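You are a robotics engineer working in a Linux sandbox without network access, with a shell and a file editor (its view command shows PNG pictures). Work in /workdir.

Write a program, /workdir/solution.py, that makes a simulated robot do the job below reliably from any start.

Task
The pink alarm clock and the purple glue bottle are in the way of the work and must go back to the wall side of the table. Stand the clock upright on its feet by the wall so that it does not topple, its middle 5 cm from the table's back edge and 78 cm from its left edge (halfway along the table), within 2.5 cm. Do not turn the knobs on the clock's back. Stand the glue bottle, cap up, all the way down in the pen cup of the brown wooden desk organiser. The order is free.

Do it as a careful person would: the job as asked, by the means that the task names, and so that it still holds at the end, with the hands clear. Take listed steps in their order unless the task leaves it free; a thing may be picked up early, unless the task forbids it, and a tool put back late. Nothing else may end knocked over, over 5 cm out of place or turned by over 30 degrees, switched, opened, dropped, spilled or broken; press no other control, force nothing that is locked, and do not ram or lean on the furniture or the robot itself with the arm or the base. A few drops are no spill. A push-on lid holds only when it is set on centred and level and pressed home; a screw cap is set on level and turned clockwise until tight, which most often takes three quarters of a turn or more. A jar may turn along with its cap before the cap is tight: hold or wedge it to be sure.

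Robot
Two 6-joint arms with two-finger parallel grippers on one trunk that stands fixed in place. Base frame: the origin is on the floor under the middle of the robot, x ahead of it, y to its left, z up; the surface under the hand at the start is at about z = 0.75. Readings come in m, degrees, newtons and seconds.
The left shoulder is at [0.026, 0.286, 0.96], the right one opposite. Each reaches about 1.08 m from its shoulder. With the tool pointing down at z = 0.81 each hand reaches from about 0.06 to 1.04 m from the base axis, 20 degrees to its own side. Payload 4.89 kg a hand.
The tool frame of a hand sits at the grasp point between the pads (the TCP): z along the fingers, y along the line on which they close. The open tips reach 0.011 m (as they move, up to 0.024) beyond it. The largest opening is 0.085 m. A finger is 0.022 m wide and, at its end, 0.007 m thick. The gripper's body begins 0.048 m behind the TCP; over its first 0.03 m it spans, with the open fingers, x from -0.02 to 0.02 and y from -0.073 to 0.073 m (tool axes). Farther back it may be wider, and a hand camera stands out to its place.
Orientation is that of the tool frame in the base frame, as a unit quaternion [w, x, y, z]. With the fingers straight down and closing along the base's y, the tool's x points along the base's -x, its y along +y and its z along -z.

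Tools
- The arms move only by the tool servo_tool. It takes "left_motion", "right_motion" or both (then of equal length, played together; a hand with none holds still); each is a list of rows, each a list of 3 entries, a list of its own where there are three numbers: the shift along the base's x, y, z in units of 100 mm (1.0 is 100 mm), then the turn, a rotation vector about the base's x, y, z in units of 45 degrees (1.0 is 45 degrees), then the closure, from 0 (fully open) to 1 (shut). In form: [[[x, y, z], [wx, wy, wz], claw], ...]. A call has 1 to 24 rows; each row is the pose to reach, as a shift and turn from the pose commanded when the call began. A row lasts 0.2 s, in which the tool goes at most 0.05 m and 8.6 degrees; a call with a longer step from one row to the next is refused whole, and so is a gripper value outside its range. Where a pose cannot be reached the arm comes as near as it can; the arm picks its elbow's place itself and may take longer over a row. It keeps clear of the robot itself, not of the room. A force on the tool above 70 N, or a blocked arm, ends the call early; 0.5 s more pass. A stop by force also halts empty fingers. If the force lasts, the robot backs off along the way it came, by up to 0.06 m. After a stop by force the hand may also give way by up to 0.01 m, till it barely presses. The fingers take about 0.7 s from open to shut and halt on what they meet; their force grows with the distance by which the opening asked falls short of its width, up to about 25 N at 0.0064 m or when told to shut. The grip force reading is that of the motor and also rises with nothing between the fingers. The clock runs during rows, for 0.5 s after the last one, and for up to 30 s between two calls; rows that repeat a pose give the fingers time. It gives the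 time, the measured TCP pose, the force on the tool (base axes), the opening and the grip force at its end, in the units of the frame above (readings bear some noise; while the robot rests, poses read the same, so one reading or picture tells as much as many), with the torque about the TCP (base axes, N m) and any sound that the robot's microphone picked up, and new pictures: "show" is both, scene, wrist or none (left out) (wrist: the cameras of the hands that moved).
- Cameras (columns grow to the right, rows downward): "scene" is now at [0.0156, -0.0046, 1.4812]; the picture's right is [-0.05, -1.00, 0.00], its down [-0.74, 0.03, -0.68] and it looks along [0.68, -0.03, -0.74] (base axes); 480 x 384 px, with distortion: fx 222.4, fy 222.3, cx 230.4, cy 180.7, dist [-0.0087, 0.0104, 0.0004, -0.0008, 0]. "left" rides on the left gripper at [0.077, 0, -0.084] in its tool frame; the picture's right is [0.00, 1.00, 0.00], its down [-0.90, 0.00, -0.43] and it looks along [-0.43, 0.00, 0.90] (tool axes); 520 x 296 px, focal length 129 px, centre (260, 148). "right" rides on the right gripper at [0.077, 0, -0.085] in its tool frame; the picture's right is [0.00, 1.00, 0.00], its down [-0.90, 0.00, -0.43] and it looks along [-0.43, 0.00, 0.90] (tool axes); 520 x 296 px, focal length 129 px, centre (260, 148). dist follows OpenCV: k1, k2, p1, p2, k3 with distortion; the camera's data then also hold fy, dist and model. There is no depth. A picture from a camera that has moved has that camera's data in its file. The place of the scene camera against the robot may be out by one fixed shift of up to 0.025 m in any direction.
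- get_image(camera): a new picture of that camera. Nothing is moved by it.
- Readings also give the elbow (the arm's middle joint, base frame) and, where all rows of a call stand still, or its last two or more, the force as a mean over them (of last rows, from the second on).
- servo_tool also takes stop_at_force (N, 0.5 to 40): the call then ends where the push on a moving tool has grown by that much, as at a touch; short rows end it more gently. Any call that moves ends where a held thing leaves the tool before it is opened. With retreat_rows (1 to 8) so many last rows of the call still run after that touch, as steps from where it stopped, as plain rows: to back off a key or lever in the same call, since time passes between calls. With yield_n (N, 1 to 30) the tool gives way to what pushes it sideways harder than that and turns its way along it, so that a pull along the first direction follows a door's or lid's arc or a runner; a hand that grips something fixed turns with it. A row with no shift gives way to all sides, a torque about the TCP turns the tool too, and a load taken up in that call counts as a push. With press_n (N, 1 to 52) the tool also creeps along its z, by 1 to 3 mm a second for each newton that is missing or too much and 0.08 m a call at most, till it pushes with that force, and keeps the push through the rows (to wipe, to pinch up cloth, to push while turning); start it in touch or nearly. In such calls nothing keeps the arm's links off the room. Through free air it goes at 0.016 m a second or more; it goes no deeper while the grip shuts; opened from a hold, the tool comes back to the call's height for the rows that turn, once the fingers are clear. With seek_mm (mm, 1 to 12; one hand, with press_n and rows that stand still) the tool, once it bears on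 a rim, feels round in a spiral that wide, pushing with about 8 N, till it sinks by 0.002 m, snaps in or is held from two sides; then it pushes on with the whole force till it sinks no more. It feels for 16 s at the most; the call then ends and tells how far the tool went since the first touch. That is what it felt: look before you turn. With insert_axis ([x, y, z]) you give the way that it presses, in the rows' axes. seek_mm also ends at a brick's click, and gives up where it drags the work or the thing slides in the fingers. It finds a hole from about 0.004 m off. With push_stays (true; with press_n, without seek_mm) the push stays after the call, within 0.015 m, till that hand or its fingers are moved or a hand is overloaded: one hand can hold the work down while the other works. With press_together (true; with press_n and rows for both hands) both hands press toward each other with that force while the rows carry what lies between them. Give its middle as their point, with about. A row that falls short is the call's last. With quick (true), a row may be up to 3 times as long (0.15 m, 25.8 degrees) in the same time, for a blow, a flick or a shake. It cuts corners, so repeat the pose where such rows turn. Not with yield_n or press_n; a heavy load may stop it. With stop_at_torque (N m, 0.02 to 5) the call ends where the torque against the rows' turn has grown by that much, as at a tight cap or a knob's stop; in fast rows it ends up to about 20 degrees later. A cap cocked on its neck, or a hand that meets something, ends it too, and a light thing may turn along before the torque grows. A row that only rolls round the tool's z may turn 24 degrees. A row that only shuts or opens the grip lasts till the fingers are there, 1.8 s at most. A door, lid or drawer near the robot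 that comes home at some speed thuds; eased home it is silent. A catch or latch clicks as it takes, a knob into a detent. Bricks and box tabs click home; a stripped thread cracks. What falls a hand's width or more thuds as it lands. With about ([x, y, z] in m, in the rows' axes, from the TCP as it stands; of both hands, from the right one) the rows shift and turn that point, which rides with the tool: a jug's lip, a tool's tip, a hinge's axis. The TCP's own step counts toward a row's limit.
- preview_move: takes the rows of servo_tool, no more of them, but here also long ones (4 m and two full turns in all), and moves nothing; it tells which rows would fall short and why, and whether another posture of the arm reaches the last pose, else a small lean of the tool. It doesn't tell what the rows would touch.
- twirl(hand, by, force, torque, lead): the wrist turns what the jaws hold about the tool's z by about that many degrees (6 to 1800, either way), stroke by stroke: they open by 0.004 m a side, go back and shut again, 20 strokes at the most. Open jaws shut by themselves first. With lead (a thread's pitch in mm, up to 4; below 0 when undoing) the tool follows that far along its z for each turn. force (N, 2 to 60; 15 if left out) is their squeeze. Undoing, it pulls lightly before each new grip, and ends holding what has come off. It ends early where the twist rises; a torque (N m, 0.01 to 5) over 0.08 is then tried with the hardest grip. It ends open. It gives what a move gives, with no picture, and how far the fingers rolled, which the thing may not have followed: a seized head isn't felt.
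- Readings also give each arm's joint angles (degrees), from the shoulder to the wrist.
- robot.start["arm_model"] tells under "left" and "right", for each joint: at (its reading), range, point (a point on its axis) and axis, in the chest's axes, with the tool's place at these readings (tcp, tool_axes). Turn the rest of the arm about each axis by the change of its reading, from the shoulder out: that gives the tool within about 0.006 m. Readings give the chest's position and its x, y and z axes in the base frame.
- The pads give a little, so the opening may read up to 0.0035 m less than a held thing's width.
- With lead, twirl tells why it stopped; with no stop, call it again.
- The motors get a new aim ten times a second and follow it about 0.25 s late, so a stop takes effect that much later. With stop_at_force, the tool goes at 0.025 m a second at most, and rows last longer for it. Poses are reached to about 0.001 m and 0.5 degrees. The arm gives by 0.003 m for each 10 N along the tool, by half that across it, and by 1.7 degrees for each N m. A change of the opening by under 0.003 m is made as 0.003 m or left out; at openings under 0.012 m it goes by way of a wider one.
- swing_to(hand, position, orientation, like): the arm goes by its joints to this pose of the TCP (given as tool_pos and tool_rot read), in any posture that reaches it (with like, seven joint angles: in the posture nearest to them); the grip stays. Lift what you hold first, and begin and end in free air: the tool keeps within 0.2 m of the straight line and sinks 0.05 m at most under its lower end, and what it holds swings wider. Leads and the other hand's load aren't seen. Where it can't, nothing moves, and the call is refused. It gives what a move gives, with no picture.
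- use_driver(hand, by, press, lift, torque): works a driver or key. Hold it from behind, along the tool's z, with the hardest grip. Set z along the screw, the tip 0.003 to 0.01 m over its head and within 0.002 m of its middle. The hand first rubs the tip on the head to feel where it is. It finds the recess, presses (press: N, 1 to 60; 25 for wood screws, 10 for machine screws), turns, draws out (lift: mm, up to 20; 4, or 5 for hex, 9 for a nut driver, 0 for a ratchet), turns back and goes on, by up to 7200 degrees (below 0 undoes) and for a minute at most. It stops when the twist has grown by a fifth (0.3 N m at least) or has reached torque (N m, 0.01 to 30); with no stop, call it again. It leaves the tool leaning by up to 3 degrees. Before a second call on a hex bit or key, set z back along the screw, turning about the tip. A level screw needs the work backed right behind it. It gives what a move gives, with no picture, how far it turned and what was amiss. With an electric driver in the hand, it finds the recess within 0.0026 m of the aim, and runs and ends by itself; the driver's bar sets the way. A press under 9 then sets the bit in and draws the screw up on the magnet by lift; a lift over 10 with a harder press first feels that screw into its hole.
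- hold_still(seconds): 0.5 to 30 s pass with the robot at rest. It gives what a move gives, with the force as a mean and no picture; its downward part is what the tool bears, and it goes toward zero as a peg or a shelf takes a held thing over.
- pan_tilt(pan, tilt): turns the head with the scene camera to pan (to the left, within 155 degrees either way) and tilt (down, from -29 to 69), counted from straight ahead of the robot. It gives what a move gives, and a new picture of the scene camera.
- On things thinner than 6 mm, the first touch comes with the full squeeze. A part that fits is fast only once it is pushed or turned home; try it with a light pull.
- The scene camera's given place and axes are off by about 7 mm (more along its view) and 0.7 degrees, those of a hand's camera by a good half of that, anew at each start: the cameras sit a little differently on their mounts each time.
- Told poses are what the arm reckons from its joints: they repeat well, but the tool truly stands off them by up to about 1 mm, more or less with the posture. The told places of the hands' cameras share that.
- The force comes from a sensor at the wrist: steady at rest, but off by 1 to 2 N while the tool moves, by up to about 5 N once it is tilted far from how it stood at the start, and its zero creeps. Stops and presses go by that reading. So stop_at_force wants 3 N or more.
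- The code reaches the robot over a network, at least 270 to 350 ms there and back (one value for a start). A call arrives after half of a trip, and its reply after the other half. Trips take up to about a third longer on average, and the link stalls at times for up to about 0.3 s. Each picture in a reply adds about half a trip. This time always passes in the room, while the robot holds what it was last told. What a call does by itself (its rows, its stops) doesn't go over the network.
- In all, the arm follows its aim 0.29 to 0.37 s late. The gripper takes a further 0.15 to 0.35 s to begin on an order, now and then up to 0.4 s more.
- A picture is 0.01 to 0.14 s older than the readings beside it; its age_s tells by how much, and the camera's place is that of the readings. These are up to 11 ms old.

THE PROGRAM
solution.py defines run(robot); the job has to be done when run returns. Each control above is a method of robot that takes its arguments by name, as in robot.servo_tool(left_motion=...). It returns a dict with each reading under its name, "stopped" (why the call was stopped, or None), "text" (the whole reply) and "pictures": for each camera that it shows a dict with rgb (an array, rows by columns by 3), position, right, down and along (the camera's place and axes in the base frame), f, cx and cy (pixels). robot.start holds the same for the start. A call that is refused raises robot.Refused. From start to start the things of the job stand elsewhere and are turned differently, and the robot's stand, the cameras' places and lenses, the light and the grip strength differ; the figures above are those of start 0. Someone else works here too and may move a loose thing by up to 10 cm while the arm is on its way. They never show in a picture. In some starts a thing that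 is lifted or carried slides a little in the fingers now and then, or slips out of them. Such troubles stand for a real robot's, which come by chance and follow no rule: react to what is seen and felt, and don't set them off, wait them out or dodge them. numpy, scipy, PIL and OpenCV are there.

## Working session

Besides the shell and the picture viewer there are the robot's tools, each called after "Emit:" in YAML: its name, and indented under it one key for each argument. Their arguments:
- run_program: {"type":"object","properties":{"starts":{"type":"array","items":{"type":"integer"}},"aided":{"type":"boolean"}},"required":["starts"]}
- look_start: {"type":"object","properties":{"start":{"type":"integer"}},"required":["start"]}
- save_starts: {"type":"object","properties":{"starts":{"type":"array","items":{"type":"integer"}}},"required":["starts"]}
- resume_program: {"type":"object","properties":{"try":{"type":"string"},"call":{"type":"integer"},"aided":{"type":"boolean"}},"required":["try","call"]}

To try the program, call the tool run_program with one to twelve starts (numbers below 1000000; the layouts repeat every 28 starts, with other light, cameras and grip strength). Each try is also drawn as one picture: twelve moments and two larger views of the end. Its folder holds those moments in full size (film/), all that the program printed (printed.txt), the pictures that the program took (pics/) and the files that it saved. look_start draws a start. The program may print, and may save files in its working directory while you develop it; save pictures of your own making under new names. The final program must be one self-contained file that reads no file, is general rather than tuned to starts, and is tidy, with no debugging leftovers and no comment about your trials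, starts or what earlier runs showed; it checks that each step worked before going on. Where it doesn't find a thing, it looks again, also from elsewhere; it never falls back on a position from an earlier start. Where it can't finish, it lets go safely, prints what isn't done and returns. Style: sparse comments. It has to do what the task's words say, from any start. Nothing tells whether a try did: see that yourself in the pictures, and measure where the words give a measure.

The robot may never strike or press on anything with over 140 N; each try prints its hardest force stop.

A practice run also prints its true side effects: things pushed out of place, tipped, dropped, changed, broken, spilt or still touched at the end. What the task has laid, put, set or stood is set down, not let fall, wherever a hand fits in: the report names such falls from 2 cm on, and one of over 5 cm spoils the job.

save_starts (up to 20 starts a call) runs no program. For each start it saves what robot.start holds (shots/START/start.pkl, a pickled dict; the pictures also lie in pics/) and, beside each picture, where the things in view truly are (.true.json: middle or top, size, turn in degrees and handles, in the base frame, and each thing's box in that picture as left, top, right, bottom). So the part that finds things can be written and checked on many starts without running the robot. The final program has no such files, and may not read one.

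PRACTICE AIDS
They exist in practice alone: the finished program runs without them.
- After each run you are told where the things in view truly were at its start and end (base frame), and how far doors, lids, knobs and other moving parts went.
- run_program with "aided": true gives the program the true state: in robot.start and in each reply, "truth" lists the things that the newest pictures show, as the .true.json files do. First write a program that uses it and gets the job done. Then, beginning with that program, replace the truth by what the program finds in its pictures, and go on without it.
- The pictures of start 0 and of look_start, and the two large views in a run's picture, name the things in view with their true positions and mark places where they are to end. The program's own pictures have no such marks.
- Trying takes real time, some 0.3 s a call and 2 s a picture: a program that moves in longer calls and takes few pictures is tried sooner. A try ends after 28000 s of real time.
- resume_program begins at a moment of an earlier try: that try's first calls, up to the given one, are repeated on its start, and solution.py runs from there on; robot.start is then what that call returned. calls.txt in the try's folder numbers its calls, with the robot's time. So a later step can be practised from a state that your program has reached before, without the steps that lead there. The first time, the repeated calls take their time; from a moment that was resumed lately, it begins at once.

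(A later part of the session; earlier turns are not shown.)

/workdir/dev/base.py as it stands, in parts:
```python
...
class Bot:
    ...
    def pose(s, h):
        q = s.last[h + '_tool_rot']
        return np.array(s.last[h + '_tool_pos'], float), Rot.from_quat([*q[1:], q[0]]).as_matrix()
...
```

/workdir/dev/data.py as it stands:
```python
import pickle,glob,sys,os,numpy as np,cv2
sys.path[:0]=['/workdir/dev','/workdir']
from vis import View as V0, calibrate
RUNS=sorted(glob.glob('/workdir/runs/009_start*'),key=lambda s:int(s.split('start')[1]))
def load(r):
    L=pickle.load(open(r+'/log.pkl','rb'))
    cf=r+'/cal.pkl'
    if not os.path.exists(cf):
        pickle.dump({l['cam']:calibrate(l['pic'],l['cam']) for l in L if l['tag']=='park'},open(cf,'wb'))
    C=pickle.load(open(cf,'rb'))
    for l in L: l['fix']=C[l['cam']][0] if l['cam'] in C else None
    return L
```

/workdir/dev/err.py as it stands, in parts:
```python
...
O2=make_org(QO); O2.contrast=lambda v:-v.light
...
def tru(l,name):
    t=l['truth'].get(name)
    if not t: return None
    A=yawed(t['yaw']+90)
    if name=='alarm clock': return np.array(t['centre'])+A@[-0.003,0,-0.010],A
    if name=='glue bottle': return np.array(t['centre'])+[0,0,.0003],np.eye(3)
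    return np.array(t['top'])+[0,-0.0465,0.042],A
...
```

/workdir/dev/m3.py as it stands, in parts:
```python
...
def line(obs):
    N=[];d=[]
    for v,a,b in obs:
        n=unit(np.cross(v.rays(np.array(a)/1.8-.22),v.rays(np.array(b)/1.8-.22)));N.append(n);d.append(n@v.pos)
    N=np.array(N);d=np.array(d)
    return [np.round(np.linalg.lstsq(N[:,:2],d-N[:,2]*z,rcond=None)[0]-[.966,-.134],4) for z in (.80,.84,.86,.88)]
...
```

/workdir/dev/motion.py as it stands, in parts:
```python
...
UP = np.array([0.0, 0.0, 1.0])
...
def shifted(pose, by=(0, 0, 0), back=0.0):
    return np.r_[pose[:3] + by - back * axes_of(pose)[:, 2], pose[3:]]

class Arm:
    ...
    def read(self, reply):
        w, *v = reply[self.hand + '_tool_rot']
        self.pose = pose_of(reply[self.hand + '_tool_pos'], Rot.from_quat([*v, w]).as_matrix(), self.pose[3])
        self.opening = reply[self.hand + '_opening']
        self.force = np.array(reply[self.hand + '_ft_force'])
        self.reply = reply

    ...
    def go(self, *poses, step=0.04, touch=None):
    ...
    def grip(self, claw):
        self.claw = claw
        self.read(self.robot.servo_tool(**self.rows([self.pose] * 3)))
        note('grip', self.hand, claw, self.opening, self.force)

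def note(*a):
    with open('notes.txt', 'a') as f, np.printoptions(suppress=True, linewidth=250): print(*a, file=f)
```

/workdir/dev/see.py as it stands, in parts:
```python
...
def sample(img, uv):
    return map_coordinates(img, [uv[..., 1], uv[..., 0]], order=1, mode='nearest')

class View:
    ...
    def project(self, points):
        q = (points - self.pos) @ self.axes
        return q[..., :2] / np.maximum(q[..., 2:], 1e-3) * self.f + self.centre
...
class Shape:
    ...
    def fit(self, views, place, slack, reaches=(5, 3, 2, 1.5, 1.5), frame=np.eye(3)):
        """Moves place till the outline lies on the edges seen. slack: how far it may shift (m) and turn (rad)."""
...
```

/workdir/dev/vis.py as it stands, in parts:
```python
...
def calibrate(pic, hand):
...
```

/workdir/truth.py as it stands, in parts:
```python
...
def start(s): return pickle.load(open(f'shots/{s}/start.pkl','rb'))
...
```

View /tmp/a.png

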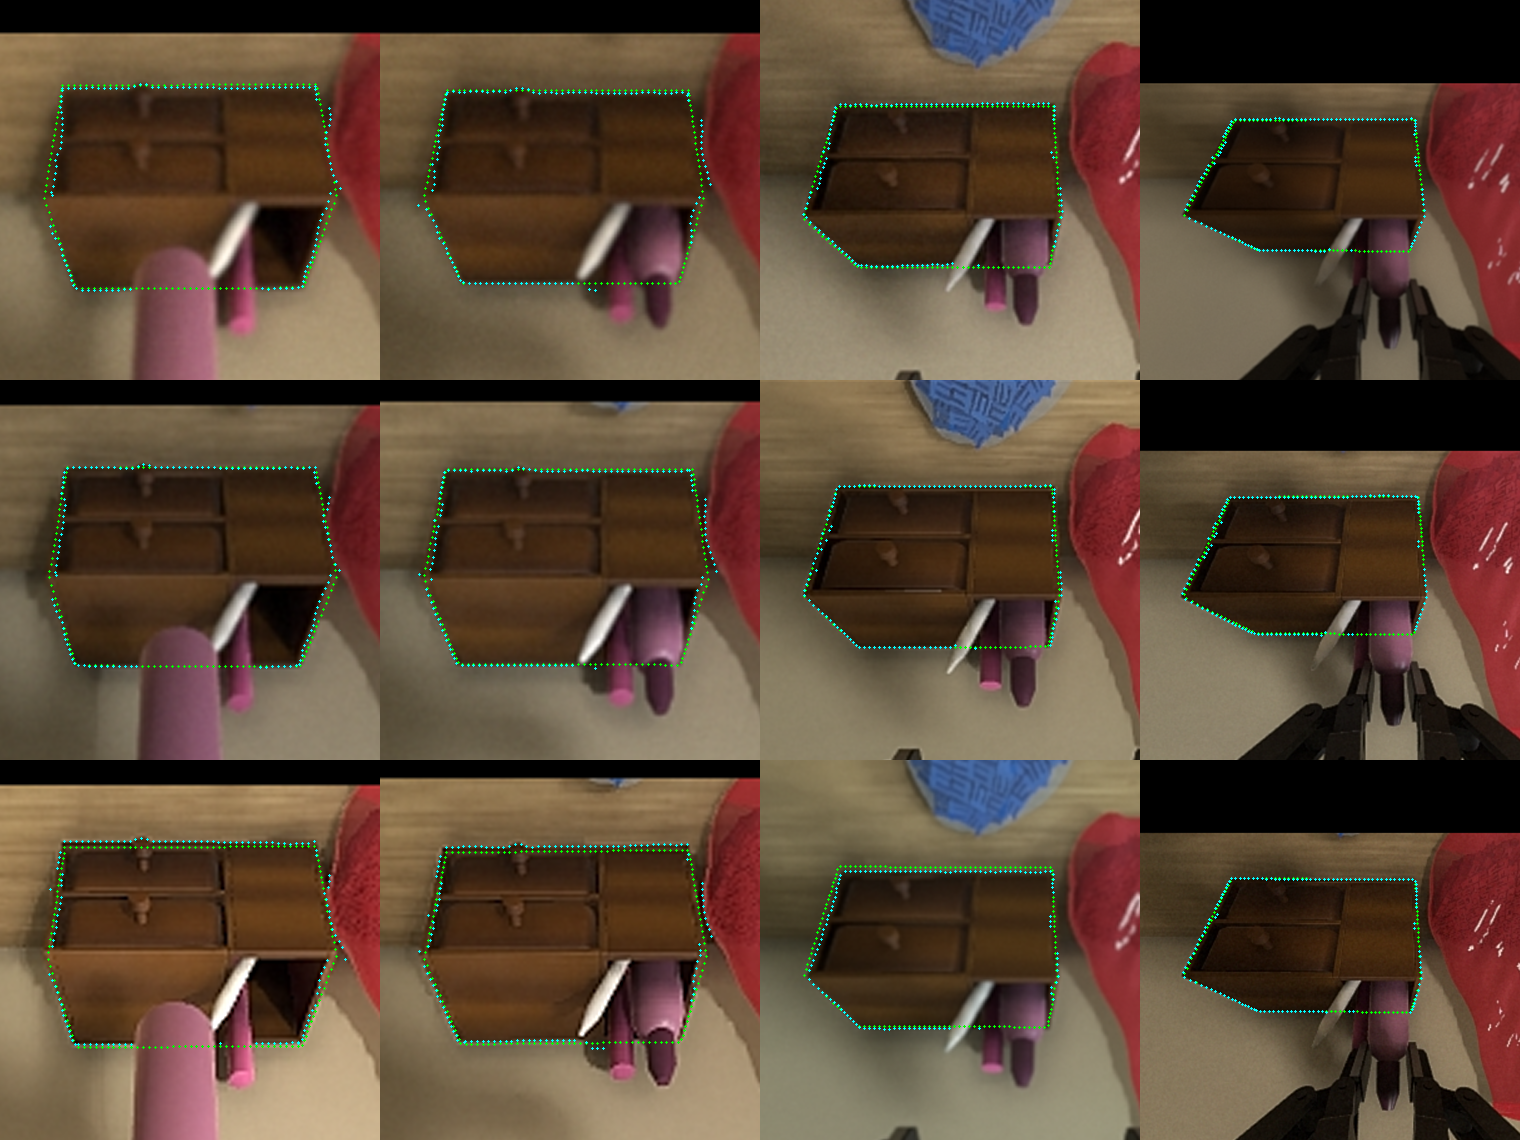

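```bash
cd /workdir; cat > /tmp/s.py <<'E'
exec(open('/workdir/dev/data.py').read())
from see import *
W,H=400,260
im=np.full((3*H,3*W,3),255,np.uint8); rngs=((-.05,.35),(-.55,.05),(40,220))
rg=np.random.default_rng(1)
for j in range(3): cv2.line(im,(j*W+W//2,0),(j*W+W//2,3*H),(0,0,0)); cv2.line(im,(j*W,0),(j*W,3*H),(128,128,128),3); cv2.line(im,(0,j*H),(3*W,j*H),(128,128,128),3)
for r in RUNS:
    L=load(r); l=[l for l in L if l['tag']=='corner'][0]; col=tuple(int(c) for c in rg.integers(0,220,3))
    tx,ty,_=l['truth']['work table']['centre']
    v=View(l['pic'],l['fix'])
    d=np.arange(-.06,.06,.001)
    for j,(X,Y,axis) in enumerate(((tx+.3985+d,ty+np.arange(.52,.6,.002),1),(tx+.3985+d,ty+np.arange(-.02,.02,.002),1),(tx+np.arange(0,.1,.002),ty+.78+d,0))):
        P=np.stack([*np.meshgrid(X,Y,indexing='ij'),np.full((len(X),len(Y)),.75)],-1); uv=v.project(P)
        for i,f in enumerate((v.r,v.b,v.light)):
            y=np.clip((sample(f,uv).mean(axis)-rngs[i][0])/(rngs[i][1]-rngs[i][0]),0,1)
            cv2.polylines(im,[np.c_[j*W+W/2+d/.12*W,i*H+H-y*H].astype(np.int32)],False,col,1,cv2.LINE_AA)
cv2.imwrite('/tmp/a.png',im)
E
python3 /tmp/s.py
```

```text
(no output)
```

View /tmp/a.png

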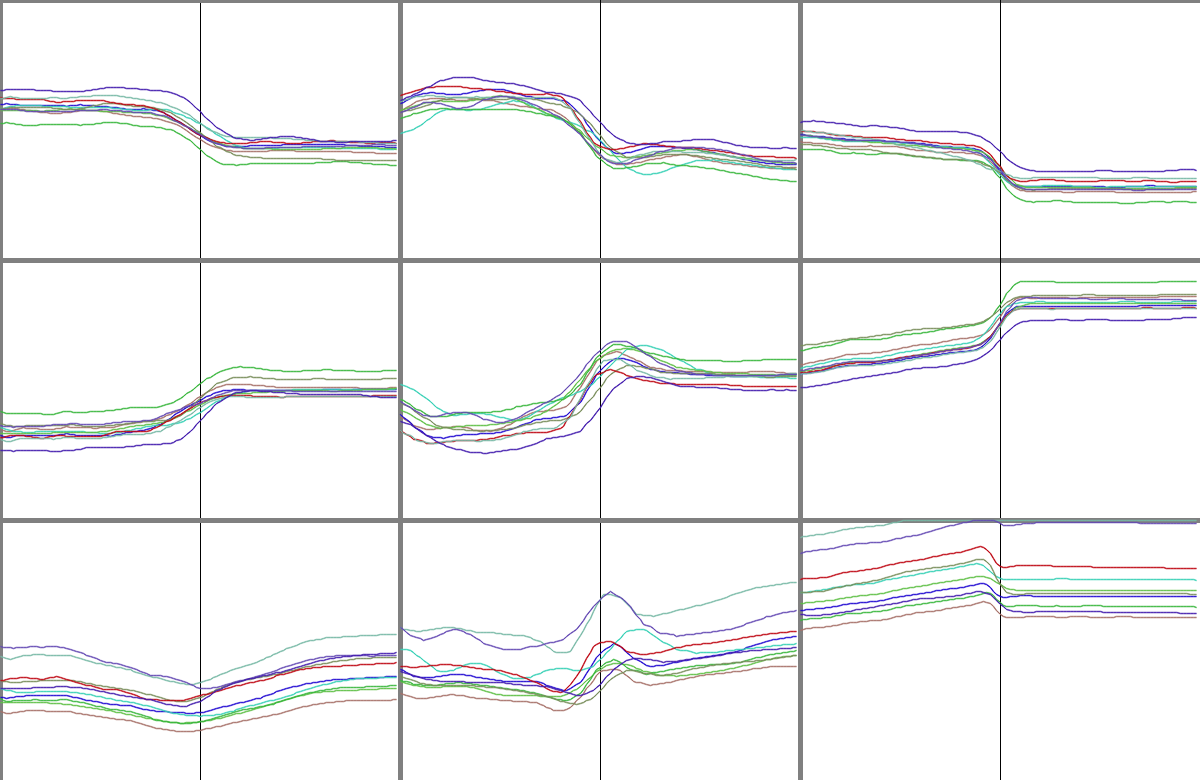

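```bash
cd /workdir; cat > dev/err3.py <<'E'
exec(open('/workdir/dev/err.py').read().split("ON=")[0])
ON=[.01,.01,.0005,.003,.003,.15]
R={}
for r,L in zip(RUNS,D):
    cal={}
    for i,l in enumerate(L):
        if l['tag'] in('park','b_hover','b_check','b_back','c_hover','c_check','c_pre') and (l['cam'],l['tag']) not in cal: cal[l['cam'],l['tag']]=calibrate(l['pic'],l['cam'])
    for cam in('left','right'):
        print(r[-7:],cam,' | '.join('%s %.2f %s'%(k[1],v[1],(v[0][3:]*573).round().astype(int)) for k,v in cal.items() if k[0]==cam))
    for name,S,tag in (('organiser pen cup',O2,'b_above'),('glue bottle',B,'b_pre'),('alarm clock',C,'c_pre'),('alarm clock',C,'c_check')):
        ls=[l for l in L if l['tag']==tag][:1]
        if not ls or tru(ls[0],name) is None: continue
        l=ls[0]; p=tru(l,name); cs={k[1]:v[0] for k,v in cal.items() if k[0]==l['cam']}
        opts={'park':cs['park'],'wall':cs.get('b_check',cs.get('c_check',cs['park'])),'mean':np.mean(list(cs.values()),0),'none':None}
        for k,f in opts.items():
            R.setdefault((tag,k),[]).append((S.fit([View(l['pic'],f)],p,ON)[0][0]-p[0])*1000)
for k,v in R.items(): print(k,np.mean(v,0),np.std(v,0),np.abs(v).max(0))
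E
python3 dev/err3.py
```

```text
_start5 left park 0.98 [0 1 1] | c_hover 1.00 [1 1 1] | c_pre 1.00 [0 1 1] | c_check 1.00 [1 1 2]
_start5 right park 0.86 [-3  0  1] | b_hover 0.98 [-2 -1  2] | b_back 1.00 [-2  0  2] | b_check 1.00 [-2 -1  2]
_start9 left park 1.00 [ 0  2 -1] | c_hover 0.99 [ 0  2 -2] | c_pre 0.98 [ 0  2 -2] | c_check 1.00 [ 1  3 -1]
_start9 right park 0.89 [ 2 -2  1] | b_hover 1.00 [ 1 -2  2] | b_back 1.00 [ 2 -2  2] | b_check 1.00 [ 2 -2  2]
start10 left park 1.00 [1 0 1] | c_hover 0.99 [1 0 1] | c_pre 1.00 [ 0 -1  0] | c_check 1.00 [1 0 1]
start10 right park 0.87 [-1 -3 -1] | b_hover 0.94 [-4 -3 -1] | b_back 1.00 [-3 -3 -1] | b_check 1.00 [-4 -3 -1]
start11 left park 1.00 [ 2  1 -3] | c_hover 0.99 [ 2  1 -3] | c_pre 0.93 [ 2  0 -4] | c_check 0.99 [ 2  1 -3]
start11 right park 0.92 [-2 -5 -4] | b_hover 1.00 [-2 -5 -4] | b_back 1.00 [-2 -5 -4] | b_check 1.00 [-2 -5 -3]
start12 left park 1.00 [ 6  1 -2] | c_hover 1.00 [ 5  1 -2] | c_pre 1.00 [ 5  1 -2] | c_check 0.98 [ 6  1 -2]
start12 right park 0.81 [ 2 -2 -1] | b_hover 0.99 [ 1 -2 -1] | b_back 1.00 [ 2 -2 -1] | b_check 1.00 [ 2 -2 -1]
start13 left park 1.00 [-2 -2 -2] | c_hover 1.00 [-3 -2 -3] | c_pre 0.94 [-4 -4 -3] | c_check 1.00 [-3 -2 -2]
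start13 right park 0.93 [-2 -3 -1] | b_hover 0.96 [-1 -3  0] | b_back 1.00 [-1 -3  0] | b_check 1.00 [-1 -3  0]
start14 left park 0.99 [2 6 3] | b_hover 1.00 [1 6 3] | c_hover 1.00 [1 6 2] | c_pre 1.00 [1 6 2] | c_check 1.00 [1 6 3]
start14 right park 0.87 [-1 -4 -4]
start15 left park 0.99 [ 0 -1  2] | c_hover 1.00 [ 0 -1  2] | c_pre 1.00 [-1 -2  2] | c_check 0.99 [ 0 -1  2]
start15 right park 0.90 [ 2 -1  0] | b_hover 0.99 [ 0 -1  1] | b_back 1.00 [ 1 -1  0] | b_check 1.00 [ 1 -1  1]
start16 left park 1.00 [-2 -1  0] | c_hover 1.00 [-2 -1 -1] | c_pre 1.00 [-2 -1 -1] | c_check 1.00 [-1 -1  0]
start16 right park 0.77 [-3 -1 -1] | b_hover 0.93 [ 1 -3 -2] | b_back 1.00 [ 1 -1 -2] | b_check 1.00 [ 1 -1 -2]
start17 left park 1.00 [ 0 -1 -3] | c_hover 1.00 [ 0 -2 -4] | c_pre 0.93 [-1 -3 -4]
start17 right park 0.92 [-4  1 -4] | b_hover 1.00 [-3  2 -4] | b_back 1.00 [-3  1 -4] | b_check 1.00 [-3  1 -4]
('b_above', 'park') [-0.  -0.5  0.1] [1.3 0.6 0.2] [2.5 1.6 0.3]
('b_above', 'wall') [-0.2 -0.4  0.1] [0.7 0.5 0.1] [1.4 1.3 0.3]
('b_above', 'mean') [-0.1 -0.5  0.1] [0.9 0.6 0.1] [1.5 1.5 0.3]
('b_above', 'none') [-1.1 -0.7  0.2] [2.6 3.3 0.1] [6.1 6.8 0.4]
('b_pre', 'park') [-0.1 -0.1 -0.1] [1.1 1.2 0.1] [1.9 2.7 0.3]
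('b_pre', 'wall') [-0.3 -0.2 -0.1] [0.7 0.8 0.1] [1.5 1.9 0.3]
('b_pre', 'mean') [-0.2 -0.2 -0.1] [0.8 0.9 0.1] [1.5 2.  0.3]
('b_pre', 'none') [-1.9  0.4  0.2] [3.2 2.6 0.1] [6.6 5.1 0.4]
('c_pre', 'park') [ 0.2 -0.2 -0.1] [0.8 0.5 0.4] [1.7 1.1 0.9]
('c_pre', 'wall') [ 0.1 -0.2 -0.2] [0.9 0.5 0.5] [1.7 1.1 0.9]
('c_pre', 'mean') [ 0.2 -0.2 -0.1] [0.9 0.5 0.5] [1.7 1.1 0.9]
('c_pre', 'none') [-0.4 -1.2 -0.4] [3.7 2.1 1.3] [7.3 5.6 2.8]
('c_check', 'park') [ 0.5  0.4 -0.5] [1.1 0.7 0.1] [2.1 1.6 0.6]
('c_check', 'wall') [ 0.5  0.4 -0.5] [1.1 0.8 0.1] [2.  1.6 0.6]
('c_check', 'mean') [ 0.6  0.3 -0.5] [1.1 0.7 0.1] [1.9 1.6 0.6]
('c_check', 'none') [-0.8 -0.7 -0.5] [2.8 2.6 0.6] [5.5 4.8 1.4]
```

```bash
cd /workdir; cat > /tmp/s.py <<'E'
exec(open('/workdir/dev/data.py').read())
np.set_printoptions(precision=3,suppress=True,linewidth=200)
for r in RUNS:
    L=load(r)
    print(r[-7:],[(l['tag'],l['pose'][2].round(3),l['truth']['glue bottle']['centre'][2],l['truth']['glue bottle']['tilt']) for l in L if l['tag'] in('b_mouth','b_down','b_open') and 'glue bottle' in l['truth']])
E
python3 /tmp/s.py; grep -n -A4 "b_mouth" runs/009_start9/notes.txt | cut -c1-260; cat runs/009_start9/printed.txt | head -20; python3 -c "
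import pickle
d=pickle.load(open('/workdir/shots/0/start.pkl','rb'))
print([(j['range']) for j in d['arm_model']['left']['joints']] if 'joints' in d['arm_model']['left'] else d['arm_model']['left'])"
```

```text
_start5 [('b_mouth', np.float64(0.972), 0.919, 0), ('b_down', np.float64(0.898), 0.845, 0), ('b_open', np.float64(0.898), 0.822, 0)]
_start9 [('b_mouth', np.float64(0.972), 0.919, 1), ('b_down', np.float64(0.896), 0.843, 1), ('b_open', np.float64(0.896), 0.822, 0)]
start10 [('b_mouth', np.float64(0.973), 0.919, 1), ('b_down', np.float64(0.896), 0.843, 1), ('b_open', np.float64(0.897), 0.822, 0)]
start11 [('b_mouth', np.float64(0.972), 0.918, 1), ('b_down', np.float64(0.897), 0.844, 1), ('b_open', np.float64(0.898), 0.822, 0)]
start12 [('b_mouth', np.float64(0.972), 0.919, 0), ('b_down', np.float64(0.898), 0.846, 1), ('b_open', np.float64(0.899), 0.822, 0)]
start13 [('b_mouth', np.float64(0.972), 0.915, 2), ('b_down', np.float64(0.895), 0.839, 2), ('b_open', np.float64(0.896), 0.822, 0)]
start14 []
start15 [('b_mouth', np.float64(0.972), 0.919, 1), ('b_down', np.float64(0.896), 0.843, 1), ('b_open', np.float64(0.896), 0.822, 0)]
start16 [('b_mouth', np.float64(0.971), 0.918, 0), ('b_down', np.float64(0.897), 0.844, 0), ('b_open', np.float64(0.897), 0.822, 0)]
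start17 [('b_mouth', np.float64(0.972), 0.918, 0), ('b_down', np.float64(0.898), 0.845, 1), ('b_open', np.float64(0.898), 0.822, 0)]
25:    b_mouth [([0.46, -0.091, 0.821], -90.0, 0), ([0.967, -0.129, 0.919], -34.0, 1)]
26-go right 45.3 [ 0.962 -0.127  0.896  0.044 45.134  0.106] [-0.     0.001  0.028] [-0.8 -0.6 -0.3] 0.0284 stopped in row 10 (right hand): the force on the tool changed by as much as was asked; the commanded pose now lies on the row's line, as far along as th
27-    b_down [([0.46, -0.091, 0.821], -90.0, 0), ([0.967, -0.128, 0.843], -34.0, 1)]
28-grip right 0.55 0.0381 [-0.5 -1.4  0.7]
29-    b_open [([0.46, -0.091, 0.821], -90.0, 0), ([0.967, -0.128, 0.822], -30.0, 0)]
{'at': [14.5, 27.23, 0.0, 79.29, 106.45, 90.03, 14.49], 'range': [[-170.0, 170.0], [-95.0, 112.0], [0.0, 0.0], [2.0, 164.0], [-66.0, 273.0], [-170.0, 170.0], [-175.0, 175.0]], 'point': [[0.06, 0.42, 0.0], [0.0255, 0.2864, 0.0], [0.0255, 0.2864, 0.0], [0.2466, 0.3645, 0.3779], [0.6104, 0.2704, 0.2664], [0.5786, 0.1475, 0.2664], [0.6753, 0.1225, 0.1663]], 'axis': [[0.0, 0.0, -1.0], [0.2504, 0.9681, 0.0], [0.0, 0.0, 0.0], [0.2504, 0.9681, 0.0], [-0.2504, -0.9681, 0.0], [0.9681, -0.2504, -0.0012], [0.0011, -0.0008, 1.0]], 'slides': [False, False, False, False, False, False, False], 'tcp': [0.6752, 0.1226, 0.0242], 'tool_axes': [[-1.0, 0.0002, 0.0011], [0.0002, 1.0, 0.0008], [-0.0011, 0.0008, -1.0]]}
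```

```bash
cd /workdir; cat > solution.py <<'E'
exec(open('/workdir/dev/motion.py').read())
def run(robot):
    A = {h: Arm(robot, h) for h in ('left', 'right')}
    T = {t['name']: t for t in robot.start['truth']}
    def look(c, tag):
        r = robot.get_image(camera=c)
        for t in r['truth']: T[t['name']] = t
        note('   ', tag, T['glue bottle']['centre'], T['glue bottle']['tilt'], [(n, t.get('centre'), t.get('size'), t.get('tilt')) for n, t in T.items() if tag == 'first' and ('pen' in n or 'mark' in n or 'bag' in n)])
    A['left'].go([0.62, 0.55, 1.1, 0, 30, 0]); a = A['right']; a.go([0.62, -0.4, 1.1, 0, 30, 0]); look('right', 'first')
    p = np.array(T['glue bottle']['centre']); c = np.array(T['organiser pen cup']['top']) + [0.001, 0.005, 0]
    def hold(p, yaw, dx, z, pitch=45): return shifted(np.r_[p[0] + dx * np.cos(np.radians(yaw)), p[1] + dx * np.sin(np.radians(yaw)), z, yaw, pitch, 0], back=0.008)
    Y = 30
    g = hold(p, Y, 0, 0.866); a.go(shifted(g, UP * .1, .07), shifted(g, back=.07)); a.grip(0.5)
    for z in (0.880, 0.876, 0.872, 0.869, 0.866, 0.860):
        a.go(hold(p, Y, 0, z), step=0.015); a.grip(0.88); note('PROFILE', z, a.opening); a.grip(0.5)
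    for dx, z in ((0, 0.866), (-0.004, 0.862), (-0.008, 0.862)):
        look('right', 'pre'); p = np.array(T['glue bottle']['centre'])
        g = hold(p, Y, dx, z); a.go(g, step=0.015); a.grip(1); a.go(shifted(g, UP * .165), step=.03)
        for yaw in (0, -15, -30):
            e = hold(c, yaw, dx, z + 0.004)
            a.go(shifted(e, UP * .15)); a.go(shifted(e, UP * .05), step=.01, touch=4) or a.go(shifted(e, UP * -.004), step=.003, touch=4)
            note('RESULT', dx, z, yaw, 'gap', round(a.pose[2] - e[2], 4), a.force, a.opening); look('right', 'down')
            a.go(shifted(e, UP * .15), step=.02)
        a.go(shifted(g, UP * .165)); a.go(shifted(g, UP * .02), step=.02); a.go(shifted(g, UP * -.003), touch=4); a.grip(0.5)
E
```

```text
(no output)
```

Emit:
run_program:
  starts: [9]
  aided: true

```text
start 9: the program ran to its end; ended at 237 s after 92 calls; force stops 0; side effects: none; picture: runs/019_start9/film.png
truly, at the start (base frame, m): alarm clock middle [0.46, -0.091, 0.821], turned -90.0 degrees; work table middle [0.599, 0.12, 0.375], turned -90.0 degrees; glue bottle middle [0.365, 0.145, 0.818], turned 1.0 degrees; organiser pen cup top [0.966, -0.134, 0.754], turned -90.0 degrees; checker power switch middle [0.588, -0.297, 0.791], turned to -12.0 degrees (shut -12.0, open 12.0); checker test key middle [0.588, -0.335, 0.794], slid to -0.0 (shut 0.0, open 0.003); alarm switch middle [0.482, -0.086, 0.831], slid to 0.0 (shut 0.0, open 0.009); clip checker middle [0.615, -0.335, 0.778], turned -90.0 degrees; pass tray middle [0.503, -0.197, 0.763], turned -90.0 degrees; clock alarm knob middle [0.483, -0.075, 0.813], turned to -0.0 degrees (shut 0.0, open 360.0); flexible wire lead middle [0.678, -0.312, 0.754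], turned -178.0 degrees; rework tray middle [0.503, -0.377, 0.763], turned -90.0 degrees; flexible wire lead middle [0.691, -0.318, 0.754], turned 179.0 degrees; flexible wire lead middle [0.612, 0.462, 0.754], turned 26.0 degrees; stiff wire lead middle [0.74, 0.382, 0.769], turned -173.0 degrees; glue bottle cap middle [0.365, 0.145, 0.88], turned 1.0 degrees
truly, at the end (base frame, m): alarm clock middle [0.46, -0.091, 0.821], turned -90.0 degrees; work table middle [0.599, 0.12, 0.375], turned -90.0 degrees; glue bottle middle [0.364, 0.146, 0.818], turned 4.0 degrees; organiser pen cup top [0.966, -0.134, 0.754], turned -90.0 degrees; glue bottle cap middle [0.364, 0.146, 0.88], turned 4.0 degrees; flexible wire lead middle [0.541, 0.136, 0.754], turned 80.0 degrees; banded lead hank middle [0.611, 0.042, 0.769], turned -90.0 degrees; clock alarm knob middle [0.483, -0.075, 0.813], turned to -0.0 degrees (shut 0.0, open 360.0); alarm switch middle [0.482, -0.086, 0.831], slid to 0.0 (shut 0.0, open 0.009); flexible wire lead middle [0.575, 0.01, 0.783], turned 122.0 degrees; flexible wire lead middle [0.601, 0.01, 0.775], turned 135.0 degrees; stiff wire lead middle [0.694, 0.466, 0.775], turned -179.0 degrees; stiff wire lead middle [0.694, 0.477, 0.771], turned -176.0 degrees; stiff wire lead middle [0.707, 0.449, 0.77], turned -167.0 degrees; stiff wire lead middle [0.695, 0.44, 0.77], turned -11.0 degrees; stiff wire lead middle [0.677, 0.453, 0.763], turned 20.0 degrees
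truly, parts that move: checker power switch turns from -12 (shut) to 12 (open) degrees: -12 at the start, -12 to -12 on the way, -12 at the end; checker test key slides from 0 (shut) to 3 (open) mm: -0 at the start, -0 to -0 on the way, -0 at the end; alarm switch slides from 0 (shut) to 9 (open) mm: 0 at the start, 0 to 0 on the way, 0 at the end; clock alarm knob turns from 0 (shut) to 360 (open) degrees: -0 at the start, -0 to -0 on the way, -0 at the end; organiser upper drawer slides from 0 (shut) to 42 (open) mm: 0 at the start, 0 to 0.8 on the way, 0.8 at the end; organiser lower drawer slides from 0 (shut) to 42 (open) mm: 0 at the start, 0 to 0 on the way, 0 at the end
```

```bash
cd /workdir; d=$(ls -d runs/* | tail -1); grep -E "PROFILE|RESULT|^    " $d/notes.txt | cut -c1-400; ls $d/pics | grep png
```

```text
    first [0.365, 0.145, 0.818] 0 [('organiser pen cup', None, [0.044, 0.048], None)]
PROFILE 0.88 0.0156
PROFILE 0.876 0.022
PROFILE 0.872 0.0249
PROFILE 0.869 0.0268
PROFILE 0.866 0.0288
PROFILE 0.86 0.0304
    pre [0.363, 0.147, 0.818] 0 []
RESULT 0 0.866 0 gap 0.02 [-0.7 -0.3  0.7] 0.0284
    down [0.967, -0.129, 0.843] 1 []
RESULT 0 0.866 -15 gap 0.0143 [-0.8 -0.9 -0.9] 0.0284
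    down [0.967, -0.129, 0.837] 1 []
RESULT 0 0.866 -30 gap -0.0002 [-0.5 -0.3  0.4] 0.0284
    down [0.968, -0.129, 0.823] 1 []
    pre [0.363, 0.148, 0.818] 0 []
RESULT -0.004 0.862 0 gap -0.0003 [-1.2 -0.6  1.7] 0.0308
    down [0.966, -0.13, 0.823] 0 []
RESULT -0.004 0.862 -15 gap -0.0006 [ 0.1 -1.1  1.5] 0.0308
    down [0.967, -0.13, 0.823] 0 []
RESULT -0.004 0.862 -30 gap -0.0005 [-0.4 -1.1  1.7] 0.0308
    down [0.967, -0.13, 0.823] 0 []
    pre [0.363, 0.147, 0.818] 0 []
RESULT -0.008 0.862 0 gap -0.0002 [0.2 0.4 1.1] 0.0293
    down [0.967, -0.131, 0.823] 1 []
RESULT -0.008 0.862 -15 gap 0.0 [-0.4 -0.5  2.4] 0.0293
    down [0.967, -0.13, 0.823] 0 []
RESULT -0.008 0.862 -30 gap 0.0 [-0.2 -1.4  2. ] 0.0288
    down [0.967, -0.13, 0.823] 0 []
000_left.png
000_right.png
000_scene.png
003_right.png
031_right.png
041_right.png
047_right.png
054_right.png
063_right.png
072_right.png
079_right.png
085_right.png
093_right.png
102_right.png
108_right.png
114_right.png
```

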